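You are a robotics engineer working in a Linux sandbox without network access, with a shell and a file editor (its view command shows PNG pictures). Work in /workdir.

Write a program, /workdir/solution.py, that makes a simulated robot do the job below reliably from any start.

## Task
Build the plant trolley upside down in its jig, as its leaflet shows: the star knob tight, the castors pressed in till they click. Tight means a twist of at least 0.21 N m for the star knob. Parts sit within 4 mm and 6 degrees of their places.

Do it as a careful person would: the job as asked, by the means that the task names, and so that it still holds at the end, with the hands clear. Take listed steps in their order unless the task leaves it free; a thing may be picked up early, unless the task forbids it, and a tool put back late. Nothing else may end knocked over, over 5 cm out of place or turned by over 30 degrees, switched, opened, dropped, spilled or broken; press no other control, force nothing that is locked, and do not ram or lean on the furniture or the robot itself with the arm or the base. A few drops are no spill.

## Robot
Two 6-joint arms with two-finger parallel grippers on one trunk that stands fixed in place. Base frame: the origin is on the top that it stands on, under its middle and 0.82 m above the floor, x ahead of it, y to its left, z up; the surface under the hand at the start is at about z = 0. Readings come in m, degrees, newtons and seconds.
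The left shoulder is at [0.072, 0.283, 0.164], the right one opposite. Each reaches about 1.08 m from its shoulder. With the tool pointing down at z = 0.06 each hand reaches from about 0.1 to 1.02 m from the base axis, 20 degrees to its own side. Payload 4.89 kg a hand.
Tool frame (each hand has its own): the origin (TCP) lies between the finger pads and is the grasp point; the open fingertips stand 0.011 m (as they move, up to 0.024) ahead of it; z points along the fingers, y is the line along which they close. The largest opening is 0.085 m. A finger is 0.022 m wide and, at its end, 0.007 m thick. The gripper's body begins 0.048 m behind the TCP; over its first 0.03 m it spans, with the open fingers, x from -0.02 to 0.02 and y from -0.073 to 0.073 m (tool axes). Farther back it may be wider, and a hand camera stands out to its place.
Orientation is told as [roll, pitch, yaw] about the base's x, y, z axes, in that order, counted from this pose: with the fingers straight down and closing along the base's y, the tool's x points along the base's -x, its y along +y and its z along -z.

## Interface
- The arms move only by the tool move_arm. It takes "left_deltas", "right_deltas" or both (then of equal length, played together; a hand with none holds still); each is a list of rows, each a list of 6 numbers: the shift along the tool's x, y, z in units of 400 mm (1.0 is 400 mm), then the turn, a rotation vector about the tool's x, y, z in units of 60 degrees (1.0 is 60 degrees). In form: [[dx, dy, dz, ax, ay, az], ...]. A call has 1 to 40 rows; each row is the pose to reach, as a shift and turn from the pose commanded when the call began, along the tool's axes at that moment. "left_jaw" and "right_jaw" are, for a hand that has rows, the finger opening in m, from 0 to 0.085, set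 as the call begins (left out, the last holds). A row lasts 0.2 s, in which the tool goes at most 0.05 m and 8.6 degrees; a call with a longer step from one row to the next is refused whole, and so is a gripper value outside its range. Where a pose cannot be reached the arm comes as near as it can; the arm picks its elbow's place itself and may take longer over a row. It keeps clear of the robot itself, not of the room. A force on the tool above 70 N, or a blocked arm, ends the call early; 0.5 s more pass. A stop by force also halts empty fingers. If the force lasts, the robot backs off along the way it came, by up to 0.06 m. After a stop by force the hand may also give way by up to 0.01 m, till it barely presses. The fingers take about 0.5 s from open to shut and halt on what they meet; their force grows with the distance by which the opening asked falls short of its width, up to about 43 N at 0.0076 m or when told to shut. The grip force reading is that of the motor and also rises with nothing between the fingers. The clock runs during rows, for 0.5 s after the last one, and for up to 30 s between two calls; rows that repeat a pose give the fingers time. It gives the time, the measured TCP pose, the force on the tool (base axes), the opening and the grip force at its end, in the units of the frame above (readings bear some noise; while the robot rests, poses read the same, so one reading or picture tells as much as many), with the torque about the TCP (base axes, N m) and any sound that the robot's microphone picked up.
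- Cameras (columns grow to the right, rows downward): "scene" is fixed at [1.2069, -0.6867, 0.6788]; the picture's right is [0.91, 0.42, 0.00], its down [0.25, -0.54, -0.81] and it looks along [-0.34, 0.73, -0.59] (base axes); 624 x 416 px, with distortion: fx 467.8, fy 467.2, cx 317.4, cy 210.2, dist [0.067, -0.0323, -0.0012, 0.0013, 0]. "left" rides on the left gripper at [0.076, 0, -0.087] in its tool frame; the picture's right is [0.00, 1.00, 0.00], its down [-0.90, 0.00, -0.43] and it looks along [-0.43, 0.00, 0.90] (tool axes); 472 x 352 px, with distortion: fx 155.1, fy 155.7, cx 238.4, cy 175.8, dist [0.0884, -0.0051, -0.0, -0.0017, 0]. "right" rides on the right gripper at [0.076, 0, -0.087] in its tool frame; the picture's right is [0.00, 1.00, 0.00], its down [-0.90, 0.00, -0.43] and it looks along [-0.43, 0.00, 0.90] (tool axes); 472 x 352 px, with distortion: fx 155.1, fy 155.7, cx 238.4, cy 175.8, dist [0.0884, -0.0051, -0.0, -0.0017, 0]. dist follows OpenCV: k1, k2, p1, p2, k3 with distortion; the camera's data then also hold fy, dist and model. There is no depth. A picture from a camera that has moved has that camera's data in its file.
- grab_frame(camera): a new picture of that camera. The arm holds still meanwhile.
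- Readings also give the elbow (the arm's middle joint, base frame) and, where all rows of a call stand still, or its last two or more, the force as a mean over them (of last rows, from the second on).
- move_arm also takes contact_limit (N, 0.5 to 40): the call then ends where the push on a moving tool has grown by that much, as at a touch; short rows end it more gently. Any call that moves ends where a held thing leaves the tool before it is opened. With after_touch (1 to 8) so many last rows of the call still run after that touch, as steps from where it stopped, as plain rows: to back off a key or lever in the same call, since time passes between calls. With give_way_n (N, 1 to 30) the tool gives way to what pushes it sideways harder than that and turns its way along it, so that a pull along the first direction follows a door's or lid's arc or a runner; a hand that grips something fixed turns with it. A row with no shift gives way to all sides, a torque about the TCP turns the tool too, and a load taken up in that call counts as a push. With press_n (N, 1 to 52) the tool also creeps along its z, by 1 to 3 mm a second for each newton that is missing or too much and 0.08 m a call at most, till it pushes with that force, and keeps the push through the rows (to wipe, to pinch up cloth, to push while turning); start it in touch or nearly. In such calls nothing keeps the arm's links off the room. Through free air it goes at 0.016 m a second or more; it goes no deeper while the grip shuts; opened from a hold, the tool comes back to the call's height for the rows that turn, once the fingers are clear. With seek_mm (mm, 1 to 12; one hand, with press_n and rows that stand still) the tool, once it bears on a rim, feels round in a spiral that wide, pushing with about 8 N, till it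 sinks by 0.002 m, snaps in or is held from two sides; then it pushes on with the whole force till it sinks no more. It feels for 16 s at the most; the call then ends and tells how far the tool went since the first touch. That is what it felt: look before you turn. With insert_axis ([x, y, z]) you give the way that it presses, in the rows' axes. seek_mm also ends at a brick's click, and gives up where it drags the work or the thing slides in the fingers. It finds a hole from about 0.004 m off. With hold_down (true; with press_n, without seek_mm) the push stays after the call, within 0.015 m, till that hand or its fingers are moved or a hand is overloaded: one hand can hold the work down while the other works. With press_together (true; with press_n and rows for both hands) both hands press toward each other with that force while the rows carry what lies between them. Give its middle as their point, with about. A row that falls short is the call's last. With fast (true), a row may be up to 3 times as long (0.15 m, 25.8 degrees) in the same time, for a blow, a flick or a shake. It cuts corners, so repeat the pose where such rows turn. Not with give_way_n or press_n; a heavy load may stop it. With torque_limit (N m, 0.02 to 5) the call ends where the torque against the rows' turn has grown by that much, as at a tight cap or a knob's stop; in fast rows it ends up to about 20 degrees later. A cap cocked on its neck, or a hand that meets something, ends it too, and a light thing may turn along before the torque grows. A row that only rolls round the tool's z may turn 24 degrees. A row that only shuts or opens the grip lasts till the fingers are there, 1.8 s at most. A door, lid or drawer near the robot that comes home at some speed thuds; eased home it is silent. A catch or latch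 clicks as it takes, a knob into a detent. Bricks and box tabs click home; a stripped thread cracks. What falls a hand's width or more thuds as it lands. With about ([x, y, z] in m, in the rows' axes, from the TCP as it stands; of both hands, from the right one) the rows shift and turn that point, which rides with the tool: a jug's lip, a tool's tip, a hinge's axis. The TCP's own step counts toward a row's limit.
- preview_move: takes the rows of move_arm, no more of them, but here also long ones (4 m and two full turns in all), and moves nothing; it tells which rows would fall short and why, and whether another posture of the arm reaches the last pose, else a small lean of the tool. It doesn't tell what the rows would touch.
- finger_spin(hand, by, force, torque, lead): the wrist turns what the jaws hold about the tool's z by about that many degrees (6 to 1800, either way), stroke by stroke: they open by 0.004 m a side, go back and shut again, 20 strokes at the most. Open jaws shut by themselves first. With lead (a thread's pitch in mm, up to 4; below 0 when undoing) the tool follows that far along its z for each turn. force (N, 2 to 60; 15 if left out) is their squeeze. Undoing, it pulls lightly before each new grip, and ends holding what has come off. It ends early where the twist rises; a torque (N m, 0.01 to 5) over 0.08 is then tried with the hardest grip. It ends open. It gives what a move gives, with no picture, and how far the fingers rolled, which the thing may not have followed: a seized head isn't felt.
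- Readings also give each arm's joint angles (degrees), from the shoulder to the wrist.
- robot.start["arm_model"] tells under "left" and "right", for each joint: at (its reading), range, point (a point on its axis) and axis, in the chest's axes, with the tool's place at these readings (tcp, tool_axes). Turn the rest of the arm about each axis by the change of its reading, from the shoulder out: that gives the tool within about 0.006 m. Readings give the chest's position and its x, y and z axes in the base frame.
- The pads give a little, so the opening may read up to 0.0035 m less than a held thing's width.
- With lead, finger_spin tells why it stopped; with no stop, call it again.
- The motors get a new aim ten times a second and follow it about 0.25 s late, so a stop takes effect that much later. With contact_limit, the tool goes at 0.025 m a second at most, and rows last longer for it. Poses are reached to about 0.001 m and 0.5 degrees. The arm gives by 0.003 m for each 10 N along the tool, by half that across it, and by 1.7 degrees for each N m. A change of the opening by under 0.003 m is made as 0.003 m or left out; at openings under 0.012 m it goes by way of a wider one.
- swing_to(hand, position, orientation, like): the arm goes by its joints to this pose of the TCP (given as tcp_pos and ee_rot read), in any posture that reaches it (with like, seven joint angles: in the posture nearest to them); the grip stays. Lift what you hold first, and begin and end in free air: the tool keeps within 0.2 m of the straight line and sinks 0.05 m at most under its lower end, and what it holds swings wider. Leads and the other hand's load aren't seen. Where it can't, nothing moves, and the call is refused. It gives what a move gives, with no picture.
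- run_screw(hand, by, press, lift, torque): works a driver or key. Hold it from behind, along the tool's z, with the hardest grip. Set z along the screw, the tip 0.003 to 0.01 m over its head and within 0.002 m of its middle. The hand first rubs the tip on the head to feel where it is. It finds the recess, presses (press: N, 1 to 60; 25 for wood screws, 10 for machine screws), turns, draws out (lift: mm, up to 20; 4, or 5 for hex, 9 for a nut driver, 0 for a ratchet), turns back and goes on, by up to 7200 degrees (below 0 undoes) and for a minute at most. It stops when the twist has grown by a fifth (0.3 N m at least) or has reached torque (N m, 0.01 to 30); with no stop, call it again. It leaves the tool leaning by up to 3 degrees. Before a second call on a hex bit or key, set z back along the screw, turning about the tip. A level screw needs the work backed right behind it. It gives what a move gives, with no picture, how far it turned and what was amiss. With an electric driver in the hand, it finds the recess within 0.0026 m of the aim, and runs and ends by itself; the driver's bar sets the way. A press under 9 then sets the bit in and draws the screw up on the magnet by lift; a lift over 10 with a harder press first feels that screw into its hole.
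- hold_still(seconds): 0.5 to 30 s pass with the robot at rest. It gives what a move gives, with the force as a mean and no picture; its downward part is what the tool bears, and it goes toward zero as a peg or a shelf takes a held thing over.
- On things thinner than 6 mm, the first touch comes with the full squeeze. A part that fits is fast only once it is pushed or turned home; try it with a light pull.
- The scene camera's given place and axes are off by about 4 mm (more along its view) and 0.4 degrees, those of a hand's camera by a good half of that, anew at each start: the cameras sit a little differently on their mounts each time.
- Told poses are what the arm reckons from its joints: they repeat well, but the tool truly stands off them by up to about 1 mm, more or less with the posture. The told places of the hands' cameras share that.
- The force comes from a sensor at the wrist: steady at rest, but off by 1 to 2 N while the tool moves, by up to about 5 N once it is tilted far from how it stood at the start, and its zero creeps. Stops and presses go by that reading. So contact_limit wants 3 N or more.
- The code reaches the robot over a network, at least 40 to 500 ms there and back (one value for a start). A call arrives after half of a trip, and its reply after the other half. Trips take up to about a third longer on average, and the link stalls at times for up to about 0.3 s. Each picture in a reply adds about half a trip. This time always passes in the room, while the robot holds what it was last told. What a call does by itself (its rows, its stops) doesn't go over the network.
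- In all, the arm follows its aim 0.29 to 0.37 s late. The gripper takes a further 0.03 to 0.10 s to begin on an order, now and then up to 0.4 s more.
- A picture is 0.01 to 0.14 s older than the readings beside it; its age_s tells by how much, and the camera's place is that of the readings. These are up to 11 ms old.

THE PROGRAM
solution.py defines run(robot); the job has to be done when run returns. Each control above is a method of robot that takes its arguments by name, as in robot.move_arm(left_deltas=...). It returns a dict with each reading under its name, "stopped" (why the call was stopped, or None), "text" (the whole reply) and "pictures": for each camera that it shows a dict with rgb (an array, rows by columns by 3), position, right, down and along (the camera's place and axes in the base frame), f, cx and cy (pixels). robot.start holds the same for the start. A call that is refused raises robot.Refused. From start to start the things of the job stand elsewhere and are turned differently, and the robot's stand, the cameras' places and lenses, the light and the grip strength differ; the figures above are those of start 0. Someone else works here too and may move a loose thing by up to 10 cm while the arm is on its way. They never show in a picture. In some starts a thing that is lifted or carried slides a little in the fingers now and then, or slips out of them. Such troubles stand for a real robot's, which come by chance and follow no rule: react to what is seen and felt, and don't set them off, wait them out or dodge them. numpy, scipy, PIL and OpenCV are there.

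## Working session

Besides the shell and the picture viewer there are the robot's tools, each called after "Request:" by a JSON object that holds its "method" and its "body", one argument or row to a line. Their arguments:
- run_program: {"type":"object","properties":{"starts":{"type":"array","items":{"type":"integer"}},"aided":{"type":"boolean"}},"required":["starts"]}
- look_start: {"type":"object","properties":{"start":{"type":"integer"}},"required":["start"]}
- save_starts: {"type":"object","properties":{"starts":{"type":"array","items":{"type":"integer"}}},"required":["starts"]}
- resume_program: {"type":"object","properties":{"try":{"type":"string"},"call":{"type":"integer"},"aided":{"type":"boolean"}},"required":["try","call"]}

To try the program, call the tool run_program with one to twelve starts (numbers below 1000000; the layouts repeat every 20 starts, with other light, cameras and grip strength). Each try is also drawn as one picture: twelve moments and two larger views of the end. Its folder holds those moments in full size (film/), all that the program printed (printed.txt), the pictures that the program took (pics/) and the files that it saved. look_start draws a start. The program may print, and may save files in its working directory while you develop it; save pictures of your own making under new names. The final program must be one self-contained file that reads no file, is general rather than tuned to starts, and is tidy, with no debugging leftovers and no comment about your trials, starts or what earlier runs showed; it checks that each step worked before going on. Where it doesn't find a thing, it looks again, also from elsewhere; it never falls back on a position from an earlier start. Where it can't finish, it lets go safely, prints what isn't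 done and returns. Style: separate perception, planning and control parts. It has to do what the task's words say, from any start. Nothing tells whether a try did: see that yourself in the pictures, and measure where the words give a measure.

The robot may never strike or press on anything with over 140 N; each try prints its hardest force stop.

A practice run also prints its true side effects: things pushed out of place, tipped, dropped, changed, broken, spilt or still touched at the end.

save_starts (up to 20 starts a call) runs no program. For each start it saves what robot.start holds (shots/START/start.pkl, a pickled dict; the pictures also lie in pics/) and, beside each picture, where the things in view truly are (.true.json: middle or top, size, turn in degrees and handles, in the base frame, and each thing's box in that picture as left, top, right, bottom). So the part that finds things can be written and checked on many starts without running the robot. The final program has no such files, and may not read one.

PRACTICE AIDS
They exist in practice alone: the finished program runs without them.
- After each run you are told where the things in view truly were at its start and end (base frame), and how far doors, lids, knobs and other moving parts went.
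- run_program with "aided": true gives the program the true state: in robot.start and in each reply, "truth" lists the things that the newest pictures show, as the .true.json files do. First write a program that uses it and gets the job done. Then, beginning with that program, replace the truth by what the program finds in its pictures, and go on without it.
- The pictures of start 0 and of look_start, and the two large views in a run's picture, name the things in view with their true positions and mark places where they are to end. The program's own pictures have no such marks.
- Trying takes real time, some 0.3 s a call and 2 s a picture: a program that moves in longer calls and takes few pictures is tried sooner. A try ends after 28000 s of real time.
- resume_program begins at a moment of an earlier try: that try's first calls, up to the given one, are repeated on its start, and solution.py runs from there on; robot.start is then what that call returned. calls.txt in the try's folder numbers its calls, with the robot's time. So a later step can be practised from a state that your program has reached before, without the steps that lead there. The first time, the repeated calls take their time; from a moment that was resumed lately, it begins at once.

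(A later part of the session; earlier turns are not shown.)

```bash
cd /workdir && cat src/3_control.py; cat dev/tail.py; cat dev/tail_drop.py; cat dev/p9.py; cat dev/ed.py; cat build.sh
```

```text
# ======================================================================================
# Control
# ======================================================================================

class Setback(Exception):
    """A step went wrong in a way that another attempt may mend."""


class Stuck(Exception):
    """The job can't go on."""


class Hand:
    """One arm: keeps track of its commanded pose and offers guarded moves."""

    ROW_UNITS = np.r_[[0.4] * 3, [np.radians(60)] * 3]

    def __init__(self, robot, side):
        self.robot, self.side = robot, side
        self.load, self.clicks = None, 0
        self.read(robot.start)
        self.aim = self.pose.copy()

    def read(self, reply):
        roll, pitch, yaw = reply[f'{self.side}_ee_rot']
        self.pose = frame(*reply[f'{self.side}_tcp_pos'], yaw, pitch, roll) @ FINGERS_DOWN
        self.force = np.array(reply[f'{self.side}_ft_force'])
        self.opening = reply[f'{self.side}_width']
        self.stopped = reply.get('stopped') or ''
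        heard = ' '.join(line for line in reply.get('text', '').splitlines() if line.startswith('heard'))
        self.clicks += 'snap' in heard or 'click' in heard

    @property
    def height(self):
        return place(self.pose)[2]

    def command(self, poses, jaw=None, **options):
        """Plays rows through these poses. Tells whether they ran to their end."""
        rows = [(twist_between(self.aim, pose) / self.ROW_UNITS).tolist() for pose in poses]
        if jaw is not None:
            options[f'{self.side}_jaw'] = float(np.clip(jaw, 0, FULL_OPENING))
        self.read(self.robot.move_arm(**{f'{self.side}_deltas': rows}, **options))
        if 'line' in self.stopped:
            way = unit(place(poses[-1]) - place(self.aim))
            self.aim = shifted(self.aim, way * ((place(self.pose) - place(self.aim)) @ way))
        elif self.stopped or 'press_n' in options:
            self.aim = self.pose.copy()
        else:
            self.aim = poses[-1].copy()
        if self.load and self.opening < self.load.width / 2:
            raise Setback(f'the {self.unload().kind.name} slipped out')
        return not self.stopped

    def unload(self):
        """Takes note that the load is no longer held, and that nothing is known yet of where it ends up."""
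        part = self.load.part
        part.pose, part.lost, self.load = self.pose @ self.load.hold, True, None
        return part

    def travel(self, poses, jaw=None):
        """Follows a path through free air."""
        for first in range(0, len(poses), 20):
            if not self.command(poses[first:first + 20], jaw if first == 0 else None):
                raise Setback(f'the {self.side} hand was stopped on its way')
        miss = twist_between(self.aim, self.pose)
        if length(miss[:3]) > 0.006 or length(miss[3:]) > 0.05:
            self.aim = self.pose.copy()
            raise Setback(f'the {self.side} hand fell short')
        self.aim = twisted(self.aim, 0.3 * miss)

    def line(self, goal, step):
        twist = twist_between(self.aim, goal)
        count = int(np.ceil(max(length(twist[:3]) / step, np.degrees(length(twist[3:])) / 5, 1e-6)))
        return np.array([twisted(self.aim, twist * (index + 1) / count) for index in range(count)])

    def glide(self, goal, step=0.02, jaw=None):
        """A short straight move through free air."""
        self.travel(self.line(goal, step), jaw)

    def creep(self, shift, limit=5.0):
        """A slow straight move that ends at a touch. Tells whether it touched."""
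        return not self.command(self.line(shifted(self.aim, shift), 0.004), contact_limit=limit)

    def seek(self, reach):
        """Feels round on a rim for the way down, so many mm wide. Tells whether it found one."""
        return not self.command([self.aim] * 2, press_n=8, seek_mm=reach, insert_axis=(-self.aim[2, :3]).tolist())

    def lower(self, height, slack, reach):
        """Goes down to a height, feeling for the way in where it stops short. Tells whether it came within some slack."""
        def arrived():
            return self.clicks > 0 or self.height < height + slack

        for _ in range(3):
            self.creep((height - 0.003 - self.height) * UP)
            over_rim = shifted(self.aim, 0.002 * UP)
            if not (arrived() or self.seek(reach) or arrived()):
                self.glide(over_rim)
                reach += 2
            elif arrived():
                return True
        return False

    def wipe(self, shift):
        """Slides the fingertips along, bearing down lightly."""
        self.command(self.line(shifted(self.aim, shift), 0.004), press_n=4, insert_axis=(-self.aim[2, :3]).tolist())

    def set_fingers(self, opening):
        self.command([self.aim] * 2, opening)

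    def grasp(self, width):
        """Shuts the fingers softly, then hard. Tells whether they hold something of that width."""
        shut = self.command([self.aim] * 2, width - 0.002) and self.command([self.aim] * 2, 0.0)
        return shut and abs(self.opening - width) < 0.004

    def relax(self):
        """Takes the push off whatever the hand bears on."""
        if length(place(self.pose) - place(self.aim)) > 0.0012:
            self.command(self.line(shifted(self.aim, place(self.pose) - place(self.aim)), 0.006))

    def press(self, most):
        """Pushes straight down in small steps till something clicks. Tells whether it did."""
        rest, start = self.force.copy(), self.height
        for _ in range(20):
            push = self.force - rest
            if self.clicks or push[2] > most or start - self.height > 0.008:
                break
            self.command([shifted(self.aim, np.r_[np.clip(push[:2] / 5000, -0.0015, 0.0015), -0.003])])
        return self.clicks > 0

    def screw(self, torque, lead):
        """Turns what is between the fingers till it is tight. Tells whether it became so."""
        for _ in range(6):
            self.read(self.robot.finger_spin(hand=self.side, by=1800, force=20, torque=torque, lead=lead))
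            self.aim = self.pose.copy()
            if self.stopped:
                break
        return 'torque' in self.stopped

    def picture(self):
        return self.robot.grab_frame(camera=self.side)['pictures'][self.side]


class Station:
    """Both hands at the bench: takes each about while the other is out of its way, and lets them look."""

    def __init__(self, hands, planner):
        self.hands, self.planner, self.world = hands, planner, planner.world
        self.mounts = {side: np.zeros(6) for side in SIDES}
        self.parked = set()

    def go(self, hand, goal, opening=None):
        for other in self.hands.values():
            if other is not hand:
                self.park(other)
        self.parked.discard(hand)
        hand.travel(self.planner.route(hand.side, hand.aim, goal, max(hand.opening, opening or 0.0), hand.load), opening)

    def park(self, hand):
        if hand not in self.parked:
            hand.travel(self.planner.route(hand.side, hand.aim, self.planner.park(hand.side), hand.opening, hand.load))
            self.parked.add(hand)

    def look(self, hand):
        view = View.of_hand(hand.picture(), hand.pose, hand.opening, self.mounts[hand.side], hand.side)
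        view.balance(self.world.board)
        return view

    def views_of(self, point, yaws, offset, sides=SIDES):
        """Pictures of a point from several sides, by the hand that gets there best."""
        options = {side: self.planner.viewpoints(side, point, yaws, offset) for side in sides}
        hand, views = self.hands[min(sides, key=lambda side: options[side][1])], []
        for pose in options[hand.side][0]:
            try:
                self.go(hand, pose, FULL_OPENING)
            except Setback as setback:
                print(f'Looking from where the hand is: {setback}.')
            views.append(self.look(hand))
        return views


# ---------------- DEV ONLY ----------------
import pickle, time, traceback, sys
np.set_printoptions(precision=1, suppress=True, linewidth=200)
LOG = []
class G: robot = None; station = None; world = None
NAMES = {'studded beam': 'studded beam', 'cross beam': 'cross beam', 'washer': 'wide washer', 'star knob': 'star knob', 'end guard': 'end guard', 'socket': 'castor socket', 'castor': 'twin castor'}
class Rec:
    def __init__(s, r): s.r = r; s.start = r.start; s.n = 0; s.truth = []; s.t = 0; s.last = None; s.calls = open('trace.txt', 'w'); s.log = open('log.txt', 'w'); s.Refused = r.Refused
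    def __getattr__(s, name):
        def call(**kw):
            o = getattr(s.r, name)(**kw); s.n += 1
            if name == 'grab_frame':
                s.truth = o.get('truth', []); print(s.n, name, kw, file=s.calls); return o
            s.t = o['time']; s.last = o
            side = kw.get('hand') or ('left' if 'left_deltas' in kw else 'right')
            extra = [l[:170] for l in o['text'].split('\n') if l and not l.startswith(('left_', 'right_', 'chest', 'time', 'left joints', 'right joints', 'truth')) and 'as much as was asked' not in l]
            k = {a: (len(b) if 'deltas' in a else round(b, 4) if isinstance(b, float) else b) for a, b in kw.items() if a != 'insert_axis'}
            print(s.n, '%.1f' % s.t, name, k, o[side + '_tcp_pos'], o[side + '_ee_rot'], 'F', o[side + '_ft_force'], 'T', o[side + '_torque'], 'w', o[side + '_width'], 'j7', o[side + '_joint angles'][6], extra or '', file=s.calls, flush=True)
            odd = [e for e in extra if not any(w in e for w in ('force on the tool changed', 'sank and bears', 'strokes', 'camera', 'picture', 'stops so far'))]
            if odd: say('   !', name, odd, loud=any(not any(w in e for w in ('since the first touch', 'fingers rolled', 'heard: snap', 'rose to the torque')) for e in odd))
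            return o
        return call
def say(*a, loud=False):
    for f in [G.robot.log] + [sys.stdout] * bool(loud): print('[%d %.0f]' % (G.robot.n, G.robot.t), *a, flush=True, file=f)
def mm(v): return np.round(np.asarray(v) * 1000, 1)
def nearest_truth(kind, pose):
    ts = [t for t in G.robot.truth if t['name'] == NAMES.get(kind.name)]
    return min(ts, key=lambda t: length(np.array(t['centre']) - Part(kind, pose).middle), default=None)
def truth_gap(kind, pose):
    t = nearest_truth(kind, pose)
    if t is None: return None
    d = np.array(t['centre']) - Part(kind, pose).middle - (0, 0, 0.006 * (kind is STUDDED_BEAM))
    return d, 0 if kind.turns is ROUND or kind is KNOB else (t['yaw'] - heading(pose) + 180 / len(kind.turns)) % (360 / len(kind.turns)) - 180 / len(kind.turns), t['tilt'] - tilt(pose)
def vs_truth(kind, pose):
    g = truth_gap(kind, pose)
    return '' if g is None else 'true-est %s dyaw %.0f dtilt %.0f' % (mm(g[0]), g[1], g[2])
def off(kind, pose):
    g = truth_gap(kind, pose); return g is not None and (length(g[0]) > 0.0045 or abs(g[1]) > 4 or abs(g[2]) > 4)
def wrap(cls, name):
    def deco(f):
        old = getattr(cls, name); setattr(cls, name, lambda self, *a, **k: f(old, self, *a, **k))
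    return deco
def wrapf(name):
    def deco(f):
        old = globals()[name]; globals()[name] = lambda *a, **k: f(old, *a, **k)
    return deco
def dump_part(p): return (p.kind.name, p.pose.copy(), p.fitted)
def pstr(pose): return '%s yaw %.0f tilt %.0f' % (mm(place(pose)), heading(pose), tilt(pose))
@wrap(Station, '__init__')
def _(old, self, *a): old(self, *a); G.station = self; G.world = self.world
@wrap(Hand, 'picture')
def _(old, self):
    pic = old(self); w = G.world; fr = sys._getframe(3)
    while fr.f_code.co_name in ('views_of', '<listcomp>', '<genexpr>', '<lambda>', '_'): fr = fr.f_back
    loc = fr.f_locals; part = loc.get('part'); seat = loc.get('seat')
    d = dict(pic); d['rgb'] = cv2.imencode('.png', np.asarray(pic['rgb']))[1]
    LOG.append(dict(n=G.robot.n, side=self.side, pic=d, tool=self.pose.copy(), opening=self.opening, tag={'take': 'grip' if self.load else 'pick', 'carry': 'put'}.get(fr.f_code.co_name, fr.f_code.co_name), mount=G.station.mounts[self.side].copy(),
                    load=(w.parts.index(self.load.part), self.load.hold.copy(), self.load.width) if self.load else None, truth=G.robot.truth, parts=[dump_part(p) for p in w.parts], lost=[p.lost for p in w.parts],
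                    fixtures=[(f.pose.copy(), f.kind.low, f.kind.high) for f in w.fixtures], spot=loc.get('spot'),
                    part=w.parts.index(part) if part in w.parts else None, seat=(w.parts.index(seat.base), seat.offset) if seat and seat.base in w.parts else None, board=w.board.pose.copy(), leaflet=w.leaflet.pose.copy()))
    return pic
@wrap(Scout, 'take_stock')
def _(old, self, views):
    r = old(self, views)
    say('stock', r, [(p.kind.name, np.round(place(p.pose)[:2], 3).tolist(), round(heading(p.pose))) for p in self.world.parts], loud=not r); return r
@wrap(Scout, 'survey')
def _(old, self):
    r = old(self); say('board', mm(place(self.world.board.pose)), 'leaflet', mm(place(self.world.leaflet.pose)), round(heading(self.world.leaflet.pose), 1)); return r
@wrapf('calibrate')
def _(old, views, marks):
    r = old(views, marks); say('mount', mm(r[0][:3]), np.round(np.degrees(r[0][3:]), 2).tolist(), r[1], '%.2f' % r[2], 'marks', len(marks)); return r
LAST = [0]
@wrapf('fit')
def _(old, *a, **k):
    r = old(*a, **k); LAST[0] = r[1]; return r
@wrapf('sight')
def _(old, view, part, *a, **k):
    before = part.pose.copy(); ok = old(view, part, *a, **k)
    say('sight', part.kind.name, ok, '%.2f' % LAST[0], 'moved', mm(place(part.pose) - place(before)), '%.1f' % wrapped(heading(part.pose) - heading(before)), vs_truth(part.kind, part.pose), loud=not ok or off(part.kind, part.pose))
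    return ok
@wrapf('find_held')
def _(old, view, tool, load):
    h = old(view, tool, load); r = h, tilt(inverse(load.hold) @ h) > 4 or length(place(h) - place(load.hold)) > 0.007; k = load.part.kind; best = max(DEBUG, key=lambda i: i[0])
    say('held', k.name, 'SLID' * bool(r[1]), 'nom %.2f best %.2f' % (DEBUG[0][0] - 0.17, best[0]), 'shift', mm(place(r[0]) - place(load.hold)), 'turn', np.degrees(twist_between(load.hold, r[0])[3:]), vs_truth(k, tool @ r[0]), loud=r[1] or best[0] < 0.5 or off(k, tool @ r[0])); return h
@wrapf('find_gripped')
def _(old, view, tool, load):
    r = old(view, tool, load); say('gripped', '%.2f' % DEBUG[0][0], 'shift', mm(place(r[0]) - place(load.hold)), vs_truth(load.part.kind, tool @ r[0])); return r
@wrapf('find_tumbled')
def _(old, views, kind, point, world):
    r = old(views, kind, point, world)
    say('tumbled', kind.name, 'at', mm(point), '->', pstr(r[0]), 'match %.2f cover %.2f' % (r[1], DEBUG[0][1]), vs_truth(kind, r[0]), loud=True); return r
@wrap(Hand, 'lower')
def _(old, self, height, *a):
    try: return old(self, height, *a)
    finally: say('lowered', mm(self.height - height))
@wrap(Planner, 'transfer')
def _(old, self, parts, seat):
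    t0 = time.time(); tr = old(self, parts, seat)
    if tr is None: say('== no transfer', seat.kind.name, loud=True)
    else: say('== plan', tr.part.kind.name, tr.side, pstr(tr.part.pose), 'cost %.1f' % tr.cost, 'plain' if tr.grip.plain else 'pinch %.0f' % (1000 * tr.grip.width), 'lean %.0f' % (180 - tilt(tr.pick)), '->', 'seat' if tr.target.final else 'stop', pstr(tr.target.pose), '%.0fs' % (time.time() - t0), loud=tr.part.astray and tr.cost > 12)
    return tr
@wrap(Planner, 'target')
def _(old, self, side, load, seat):
    r = old(self, side, load, seat); say('== target', load.doubts, r and ('seat' if r.final else 'stop', pstr(r.pose)), loud=True); return r
@wrap(Fitter, 'take')
def _(old, self, tr):
    h = old(self, tr); say('gripped w', h.opening); return h
@wrap(Fitter, 'drag')
def _(old, self, part):
    say('drag', part.kind.name, pstr(part.pose), loud=True); return old(self, part)
@wrap(Fitter, 'stamp')
def _(old, self, hand, part):
    r = old(self, hand, part); say('stamp', r, loud=True); return r
@wrap(Scout, 'study')
def _(old, self, part, spot):
    say('study', part.kind.name, mm(spot), loud=True); return old(self, part, spot)
@wrap(Scout, 'search')
def _(old, self, part):
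    try: return old(self, part)
    finally: say('searched', part.kind.name, not part.lost, pstr(part.pose), vs_truth(part.kind, part.pose), [(t['centre'], t['yaw'], t['tilt']) for t in [nearest_truth(part.kind, part.pose)] if t], loud=True)
@wrap(Setback, '__init__')
def _(old, self, *a): old(self, *a); say('setback:', *a)
@wrap(Hand, 'press')
def _(old, self, *a):
    z = self.height; r = old(self, *a); say('press', r, 'F', self.force, 'sank', mm(z - self.height), loud=not r); return r
_run = run
def run(robot):
    G.robot = Rec(robot); t0 = time.time()
    try: _run(G.robot)
    except Exception: traceback.print_exc(file=sys.stdout)
    finally:
        pickle.dump(LOG, open('log.pkl', 'wb')); say('real %.0f s, cpu %.0f s' % (time.time() - t0, time.process_time()), loud=True)

RNG = np.random.default_rng(); DROPS = dict(n=0, seat=0)
PDROP = {'cross beam': 0.5, 'washer': 0.6, 'star knob': 0.6, 'end guard': 0.12, 'socket': 0.3, 'castor': 0.25}
@wrap(Fitter, 'install')
def _(old, self, seat):
    DROPS['seat'] = 0; return old(self, seat)
@wrap(Fitter, 'carry')
def _(old, self, hand, seat):
    hand.dropping = DROPS['seat'] < 1 and RNG.random() < PDROP[seat.kind.name]
    return old(self, hand, seat)
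@wrap(Hand, 'travel')
def _(old, self, poses, jaw=None):
    if self.load and getattr(self, 'dropping', False):
        self.dropping = False; k = int(RNG.integers(0, len(poses) + 1)); DROPS['seat'] += 1
        if k: old(self, poses[:k], jaw)
        say('INJECT drop', self.load.part.kind.name, pstr(self.pose @ self.load.hold), loud=True)
        self.robot.move_arm(**{self.side + '_deltas': [[0] * 6] * 2, self.side + '_jaw': self.load.width + 0.008})
        self.command([self.aim] * 3, 0.0)
    return old(self, poses, jaw)
from lib import *
import time
def setup(r,st,n):
    L=runlog(r,st); e=[e for e in L if e['n']>=n][0]
    W=World(Part(BOARD,e['board']),Part(LEAFLET,e['leaflet'])); W.parts=lparts(e)
    for p,l in zip(W.parts,e['lost']): p.lost=False
    W.fixtures=[fixture(*f) for f in e['fixtures']]
    start=pickle.load(open(glob.glob('/workdir/shots/*/start.pkl')[0],'rb'))
    return e,W,Planner(start,W)
if __name__=='__main__':
    e,W,P=setup(19,112,621); p=W.parts[e['part']]; print(p.pose, Rotation.from_matrix(p.pose[:3,:3]).as_euler('xyz',degrees=True))
    ims=[]
    for x in [x for x in runlog(19,112) if 600<x['n']<616]: ims.append(overlay(lview(x),[(CASTOR.whole,p.pose)],4,45,label='%d %s'%(x['n'],x['tag'])))
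    sheet(ims,3)
    grips=plain_grips(CASTOR)+pinch_grips(CASTOR)
    for side in SIDES:
        s=P.pick_strain(side,p,grips)[0]; ok=np.isfinite(s); print(side,ok.sum(),[(round(grips[i].width*1000),round(s[i])) for i in np.argsort(s)[:5]])
import os; os.chdir('/workdir')
H,P,G,C,J=['src/'+f for f in ('0_head.py','1_perception.py','2_planning.py','3_control.py','4_job.py')]
def sub(f,a,b,n=1):
    s=open(f).read(); assert s.count(a)>=1,(f,a); open(f,'w').write(s.replace(a,b) if n==0 else s.replace(a,b,n))
def between(f,a,b,new):
    s=open(f).read(); i=s.index(a); j=s.index(b,i) if b else len(s); open(f,'w').write(s[:i]+new+s[j:])
#!/bin/bash
# ./build.sh [tail files...]
cd /workdir; cat src/[0-9]_*.py "$@" > solution.py; python3 -m py_compile solution.py && wc -l solution.py
```

```bash
cd /workdir && sed -n 280,332p src/1_perception.py; cat dev/lib.py; cat dev/p7.py; ls runs
```

```text
    best, pose = 0.25, None
    for turn in turns:
        within, beyond = (view.colours(view.project(carried(turn, middle + border * (half + way)) + spots[:, None]), image)
                          for way in (-margin, margin))
        score = (within - beyond)[..., 0].mean(axis=1)
        if score.max() > best:
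            best, pose = score.max(), shifted(turn, spots[score.argmax()])
    return None if pose is None else Part(sheet, fit_sheet([view], sheet, pose))


def fit_sheet(views, sheet, guess):
    return fit(views, sheet, guess, (0.01, 0.01, 0, 0, 0, 2), reaches=(12.0, 8.0, 5.0, 3.0, 2.0))[0]


def find_board(view):
    """The kit's board, cool-coloured on the warm table, or None."""
    cool = (view.rgb[..., 2] - view.rgb[..., 0]) / (view.rgb.mean(axis=-1) + 1)
    spots = itertools.product(np.arange(0.4, 1.1, 0.015), np.arange(-0.4, 0.4, 0.015), [BOARD_THICKNESS])
    turns = [frame(yaw=yaw) for yaw in range(-12, 13, 3)]
    return find_sheet(view, np.clip(1 + cool / 0.4, 0, 1), BOARD, np.array(list(spots)), turns, 0.015)


def find_leaflet(view, board):
    """The leaflet that leans behind the board, or None."""
    shifts = np.array(list(itertools.product(np.arange(-0.2, 0.01, 0.01), np.arange(-0.4, 0.4, 0.01), [0.0])))
    spots = carried(board.pose, shifts + BOARD.low * (1, 0, 1))
    turns = [frame(yaw=heading(board.pose) + yaw, pitch=LEAFLET_SLOPE) for yaw in range(-9, 10, 3)]
    return find_sheet(view, looks_like('paper', view.rgb), LEAFLET, spots, turns, 0.012)


def likely_spots(view, board, patch, height, most):
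    """Points at a height over the board where the picture shows a patch of some stuff, the clearest first."""
    stuff, size, _ = patch
    pitch = 0.002
    image, points = top_view(view, shifted(board.pose, UP * height), BOARD.high + 0.12, pitch)
    shown = view.shows(points.reshape(-1, 3)).reshape(points.shape[:2])
    likeness = (stands_out_as(stuff, image) * shown).astype(np.float32)
    centre, surround = (cv2.GaussianBlur(likeness, (0, 0), share * size / pitch) for share in (0.3, 0.6))
    clearness = (centre - surround) * shown * (unit(place(view.pose) - points)[..., 2] > 0.6)
    peaks = (clearness > 0.04) & (clearness == cv2.dilate(clearness, np.ones((9, 9))))
    return points[peaks][np.argsort(-clearness[peaks])][:most]


LEVEL_SPREAD = (0.005, 0.005, 0, 0, 0, 6)
LEAST_MATCH, SURE_MATCH = 0.5, 0.7


def recognise(view, kind, guess, radius):
    """The part standing upright with its middle near a guess, turned any way, and how well the picture bears it out."""
    middle = kind.middle * (1, 1, 0)
    span = 1 if kind.turns is ROUND else 360 // len(kind.turns)
    tries = []
    for yaw in range(0, span, 12):
import glob, json, os, pickle, sys, cv2, numpy as np
src=''.join(open(f).read() for f in sorted(glob.glob('/workdir/src/[0-9]_*.py')))
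open('/tmp/sol_dev.py','w').write(src); sys.path.insert(0,'/tmp')
from sol_dev import *
import sol_dev as S
np.set_printoptions(precision=4,suppress=True,linewidth=170)
def load(f):
    d=json.load(open(f[:-4]+'.json')); d['rgb']=cv2.imread(f)[...,::-1]; return d
CAMT=CAMERA_IN_TOOL
BRD=Part(BOARD,frame(0.855,0.09,0.012))
def hview(f,w=0.085,mount=np.zeros(6)):
    v=View(load(f),mount); v.tool=v.told@inverse(CAMT); v.screens=[(v.tool,gripper_pieces(w))]; v.balance(BRD); return v
def overlay(v,items,sc=5,half=45,centre=None,label=''):
    if centre is None:
        k,p=items[0]; centre=v.project(carried(p,[(k.low+k.high)/2]))[0]
    x0,y0=np.round(centre-half).astype(int)
    M=np.array([[sc,0,(0.5-x0)*sc-0.5],[0,sc,(0.5-y0)*sc-0.5]],float)
    im=cv2.warpAffine(np.clip(v.rgb,0,255).astype(np.uint8)[...,::-1].copy(),M,(2*half*sc,2*half*sc),flags=cv2.INTER_CUBIC)
    for k,p in items:
        o=outline_of(v,k,p)
        if not len(o.points): continue
        px=v.project(carried(p,o.points)); g,t=nearest_edges(v,px,o,1.5)
        for q,gg,tt in zip(px,g,t):
            cv2.circle(im,tuple(int(a) for a in np.round(M@[q[0],q[1],1])),1,(0,255,255) if tt>0.5 and abs(gg)<0.9 else (0,0,255),-1)
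    cv2.putText(im,label,(3,14),0,0.45,(255,0,255),1)
    return im
def sheet(ims,cols,out='/tmp/m.png'):
    ims=list(ims); h=max(i.shape[0] for i in ims); w=max(i.shape[1] for i in ims)
    ims=[cv2.copyMakeBorder(i,0,h-i.shape[0],0,w-i.shape[1],0) for i in ims]
    while len(ims)%cols: ims.append(np.zeros_like(ims[0]))
    cv2.imwrite(out,np.vstack([np.hstack(ims[i:i+cols]) for i in range(0,len(ims),cols)]))
KINDS={k.name:k for k in LOOSE_KINDS+(STUDDED_BEAM,)}
NAMES = {'studded beam':'studded beam','cross beam': 'cross beam', 'washer': 'wide washer', 'star knob': 'star knob', 'end guard': 'end guard', 'socket': 'castor socket', 'castor': 'twin castor'}
def runlog(r,st='*'):
    d=glob.glob('/workdir/runs/%03d_start%s'%(r,st))[0]; L=pickle.load(open(d+'/log.pkl','rb'))
    for e in L: e['run']=r
    last={e['side']:e['mount'] for e in L}
    if r<=17:
        f='/tmp/mount_%d_%s.pkl'%(r,st)
        if not os.path.exists(f):
            for e in L: e['final']=np.zeros(6)
            E=[e for e in L if e['n']<45 and e['tag'] not in('pick','put','grip')][:14]; V=[lview(e) for e in E]
            marks=find_marks(V[:8],World(Part(BOARD,E[0]['board']),Part(LEAFLET,E[0]['leaflet'])))
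            m={s:calibrate([v for v in V if v.side==s],marks) for s in SIDES}; print(r,st,[(mm(x[0][:3]),np.degrees(x[0][3:]).round(2),x[1:]) for x in m.values()])
            pickle.dump({s:m[s][0] for s in SIDES},open(f,'wb'))
        last=pickle.load(open(f,'rb'))
    for e in L: e['final']=last[e['side']]
    return L
def lview(e,final=True):
    d=dict(e['pic']); d['rgb']=cv2.imdecode(d['rgb'],1)
    v=View.of_hand(d,e['tool'],e['opening'],e['final'] if final else e['mount'],e['side']); v.balance(Part(BOARD,e['board'])); return v
def lparts(e): return [Part(KINDS[n],p.copy(),f) for n,p,f in e['parts']]
def mm(v): return np.round(np.asarray(v)*1000,1)
from p4 import *
import warnings; warnings.simplefilter('ignore')
st=pickle.load(open('/workdir/shots/0/start.pkl','rb'))
rng=np.random.default_rng(int(sys.argv[1])); N=int(sys.argv[2]); names=sys.argv[3:]
TRUE={KNOB:[(0,0),(60,0),(90,0),(180,0)],SOCKET:[(0,0),(0,78.7),(0,180)],WASHER:[(0,0)],GUARD:[(0,0),(180,0),(90,0),(0,90)],CASTOR:CASTOR.rests}
for it in range(N):
    kind=KINDS[rng.choice(names)]
    W=world(rng.uniform(0.571,0.593),rng.uniform(0.046,0.137)); pl=Planner(st,W); gen=seats(W); seat=next(gen); skip=rng.integers(kind.count)
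    while seat.kind is not kind or skip:
        skip-=seat.kind is kind
        p=W.loose(seat.kind)[0]; p.pose=seat.pose; p.fitted=True; seat=gen.send(p)
    part=W.loose(kind)[0]; a=place(part.pose).copy(); b=place(seat.pose)
    roll,pitch=TRUE[kind][rng.integers(len(TRUE[kind]))]
    while True:
        xy=(a+(b-a)*rng.uniform())[:2]+rng.normal(size=2)*0.035
        rest=frame(yaw=rng.uniform(0,360))@frame(roll=roll,pitch=pitch)
        part.pose=shifted(rest,np.r_[xy,0.012-carried(rest,kind.cloud)[:,2].min()])
        if abs(xy[0]-0.855)<0.15 and min(t.box.distance(part.cloud).min() for t in W.things(part))>0: break
    print('---',kind.name,(roll,pitch),np.round(xy,3),'yaw %.0f'%heading(rest),'gap %.0f'%(1e3*min(t.box.distance(part.cloud).min() for t in W.things(part))),'seat',np.round(b[:2],2),flush=True)
    inst(pl,seat,[part])
002_start1
003_start0
004_start0
005_start0
006_start0
007_start0
008_start0
009_start0
010_start0
011_start19
012_start19
013_start19
013_start3
013_start8
014_start100
014_start101
014_start102
014_start103
015_start104
016_start105
016_start106
017_start105
017_start106
018_start107
018_start108
018_start109
018_start110
019_start111
019_start112
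019_start113
019_start114
019_start116
```

```bash
cd /workdir && grep -n "castor" runs/019_start112/log.txt | sed -n 1,200p | tail -70 | cut -c1-230
```

```text
4:[58 158] stock True [('cross beam', [0.855, -0.126], 180), ('studded beam', [0.855, 0.089], 90), ('washer', [0.949, 0.2], 0), ('star knob', [0.76, 0.199], -1), ('end guard', [0.82, -0.207], -180), ('end guard', [0.82, -0.295], -
224:[573 1431] == plan castor left [754.7 455.8  35.5] yaw 88 tilt 2 cost 5.1 plain lean 22 -> seat [971.1  91.5  45. ] yaw -179 tilt 0 0s
225:[575 1436] sight castor True 0.78 moved [ 0.4 -0.6  0. ] 1.0 true-est [-0.4  0.   0.8] dyaw 1 dtilt 0
229:[582 1450] setback: the castor slipped out
230:[587 1460] study castor [793.8 425.4  25. ]
231:[594 1476] tumbled castor at [796.8 419.4  37. ] -> [795.6 395.4  22.9] yaw 9 tilt 77 match 0.72 cover 0.52 true-est [0.1 0.3 0.7] dyaw -1 dtilt -1
232:[594 1476] searched castor True [795.6 395.4  22.9] yaw 9 tilt 77 true-est [0.1 0.3 0.7] dyaw -1 dtilt -1 [([0.8, 0.409, 0.036], 8.0, 76)]
233:[594 1476] == plan castor left [795.6 395.4  22.9] yaw 9 tilt 77 cost 24.5 pinch 40 lean 20 -> stop [747.9 235.5  25.9] yaw 150 tilt 52 15s
234:[596 1502] sight castor True 0.74 moved [ 1.4 -0.3  0. ] -0.1 true-est [-1.3  0.6  0.7] dyaw -1 dtilt -1
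237:[605 1520] held castor  nom 0.57 best 0.74 shift [-0.  -0.8 -0. ] turn [-0.  0.  0.] true-est [-0.8 -0.1  0.2] dyaw 0 dtilt -0
238:[609 1530] study castor [749.7 234.6  44.9]
239:[615 1541] tumbled castor at [766.8 218.4  37. ] -> [735.2 222.9  33. ] yaw -6 tilt 122 match 0.63 cover 0.31 true-est [-0.3  0.1 -1.4] dyaw 0 dtilt -4
240:[615 1541] searched castor True [735.2 222.9  33. ] yaw -6 tilt 122 true-est [-0.3  0.1 -1.4] dyaw 0 dtilt -4 [([0.753, 0.221, 0.036], -6.0, 118)]
241:[615 1541] == no transfer castor
242:[615 1541] drag castor [735.2 222.9  33. ] yaw -6 tilt 122
243:[619 1575] study castor [753.3 220.9  37.4]
244:[626 1590] tumbled castor at [775.8 200.4  37. ] -> [742.5 204.4  31.6] yaw -5 tilt 119 match 0.64 cover 0.32 true-est [-0.3 -0.5 -0.9] dyaw -1 dtilt -1
245:[626 1590] searched castor True [742.5 204.4  31.6] yaw -5 tilt 119 true-est [-0.3 -0.5 -0.9] dyaw -1 dtilt -1 [([0.76, 0.202, 0.036], -6.0, 118)]
246:[626 1590] == no transfer castor
247:[626 1590] drag castor [742.5 204.4  31.6] yaw -5 tilt 119
248:[631 1629] study castor [760.3 202.5  36.9]
249:[637 1638] tumbled castor at [775.8 170.4  37. ] -> [743.1 175.   31.8] yaw -3 tilt 118 match 0.65 cover 0.36 true-est [-0.9 -0.2 -1.2] dyaw -3 dtilt -0
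250:[637 1638] searched castor True [743.1 175.   31.8] yaw -3 tilt 118 true-est [-0.9 -0.2 -1.2] dyaw -3 dtilt -0 [([0.76, 0.173, 0.036], -6.0, 118)]
251:[637 1638] == no transfer castor
252:[637 1638] drag castor [743.1 175.   31.8] yaw -3 tilt 118
253:[641 1673] study castor [760.9 173.2  37.2]
254:[647 1684] tumbled castor at [772.8 197.4  37. ] -> [743.3 203.1  31.5] yaw -7 tilt 119 match 0.66 cover 0.41 true-est [-0.1 -0.1 -0.8] dyaw 1 dtilt -1
255:[647 1684] searched castor True [743.3 203.1  31.5] yaw -7 tilt 119 true-est [-0.1 -0.1 -0.8] dyaw 1 dtilt -1 [([0.761, 0.201, 0.036], -6.0, 118)]
256:[647 1684] == no transfer castor
257:[647 1684] drag castor [743.3 203.1  31.5] yaw -7 tilt 119
258:[651 1716] study castor [761.1 201.1  36.8]
259:[658 1731] tumbled castor at [775.8 167.4  37. ] -> [743.2 172.9  31.1] yaw -5 tilt 118 match 0.67 cover 0.35 true-est [ 0.1 -0.1 -0.7] dyaw -1 dtilt 0
260:[658 1731] searched castor True [743.2 172.9  31.1] yaw -5 tilt 118 true-est [ 0.1 -0.1 -0.7] dyaw -1 dtilt 0 [([0.761, 0.171, 0.036], -6.0, 118)]
261:[658 1731] == no transfer castor
262:[658 1731] drag castor [743.2 172.9  31.1] yaw -5 tilt 118
263:[662 1764] study castor [760.9 171.1  36.7]
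264:[668 1775] tumbled castor at [775.8 197.4  37. ] -> [744.7 202.7  30.3] yaw -6 tilt 116 match 0.64 cover 0.44 true-est [-0.2 -0.7 -0.5] dyaw 0 dtilt 2
265:[668 1775] searched castor True [744.7 202.7  30.3] yaw -6 tilt 116 true-est [-0.2 -0.7 -0.5] dyaw 0 dtilt 2 [([0.762, 0.2, 0.036], -6.0, 118)]
266:[668 1775] == no transfer castor
267:[668 1775] drag castor [744.7 202.7  30.3] yaw -6 tilt 116
268:[672 1807] study castor [762.2 200.7  36.5]
269:[679 1822] tumbled castor at [775.8 167.4  37. ] -> [744.7 171.   30.9] yaw -3 tilt 117 match 0.69 cover 0.34 true-est [-0.4 -0.3 -0.7] dyaw -3 dtilt 1
270:[679 1822] searched castor True [744.7 171.   30.9] yaw -3 tilt 117 true-est [-0.4 -0.3 -0.7] dyaw -3 dtilt 1 [([0.762, 0.169, 0.036], -6.0, 118)]
271:[679 1822] == no transfer castor
272:[679 1822] drag castor [744.7 171.   30.9] yaw -3 tilt 117
273:[683 1852] study castor [762.4 169.3  36.7]
274:[689 1864] tumbled castor at [775.8 194.4  37. ] -> [744.9 200.2  30.3] yaw -7 tilt 116 match 0.66 cover 0.42 true-est [-0.4 -1.1 -0.5] dyaw 1 dtilt 2
275:[689 1864] searched castor True [744.9 200.2  30.3] yaw -7 tilt 116 true-est [-0.4 -1.1 -0.5] dyaw 1 dtilt 2 [([0.762, 0.197, 0.036], -6.0, 118)]
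276:[689 1864] == no transfer castor
277:[689 1864] drag castor [744.9 200.2  30.3] yaw -7 tilt 116
278:[693 1895] study castor [762.4 198.1  36.5]
279:[700 1910] tumbled castor at [775.8 164.4  37. ] -> [744.7 169.6  31.3] yaw -6 tilt 119 match 0.67 cover 0.36 true-est [-0.5  0.3 -0.7] dyaw 0 dtilt -1
280:[700 1910] searched castor True [744.7 169.6  31.3] yaw -6 tilt 119 true-est [-0.5  0.3 -0.7] dyaw 0 dtilt -1 [([0.762, 0.168, 0.036], -6.0, 118)]
281:[700 1910] == no transfer castor
282:[700 1910] drag castor [744.7 169.6  31.3] yaw -6 tilt 119
283:[704 1943] study castor [762.5 167.7  36.7]
284:[710 1956] tumbled castor at [775.8 194.4  37. ] -> [745.1 200.2  30.7] yaw -7 tilt 117 match 0.65 cover 0.42 true-est [-0.7 -1.1 -0.5] dyaw 0 dtilt 1
285:[710 1956] searched castor True [745.1 200.2  30.7] yaw -7 tilt 117 true-est [-0.7 -1.1 -0.5] dyaw 0 dtilt 1 [([0.762, 0.197, 0.036], -7.0, 118)]
286:[710 1956] == no transfer castor
287:[710 1956] drag castor [745.1 200.2  30.7] yaw -7 tilt 117
288:[715 1994] study castor [762.7 198.1  36.5]
289:[721 2003] tumbled castor at [775.8 188.4  37. ] -> [746.2 191.1  31.1] yaw -7 tilt 117 match 0.63 cover 0.33 true-est [-0.7 -0.  -0.9] dyaw -4 dtilt 1
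290:[721 2003] searched castor True [746.2 191.1  31.1] yaw -7 tilt 117 true-est [-0.7 -0.  -0.9] dyaw -4 dtilt 1 [([0.763, 0.188, 0.036], -11.0, 118)]
291:[721 2003] == no transfer castor
292:[721 2003] drag castor [746.2 191.1  31.1] yaw -7 tilt 117
293:[725 2038] study castor [763.7 188.   36.9]
294:[731 2050] tumbled castor at [757.8 164.4  37. ] -> [726.8 171.1  32.2] yaw -10 tilt 120 match 0.63 cover 0.36 true-est [-0.5  0.2 -1.2] dyaw -1 dtilt -2
295:[731 2050] searched castor True [726.8 171.1  32.2] yaw -10 tilt 120 true-est [-0.5  0.2 -1.2] dyaw -1 dtilt -2 [([0.744, 0.168, 0.036], -11.0, 118)]
296:[731 2050] == no transfer castor
297:[731 2050] drag castor [726.8 171.1  32.2] yaw -10 tilt 120
```

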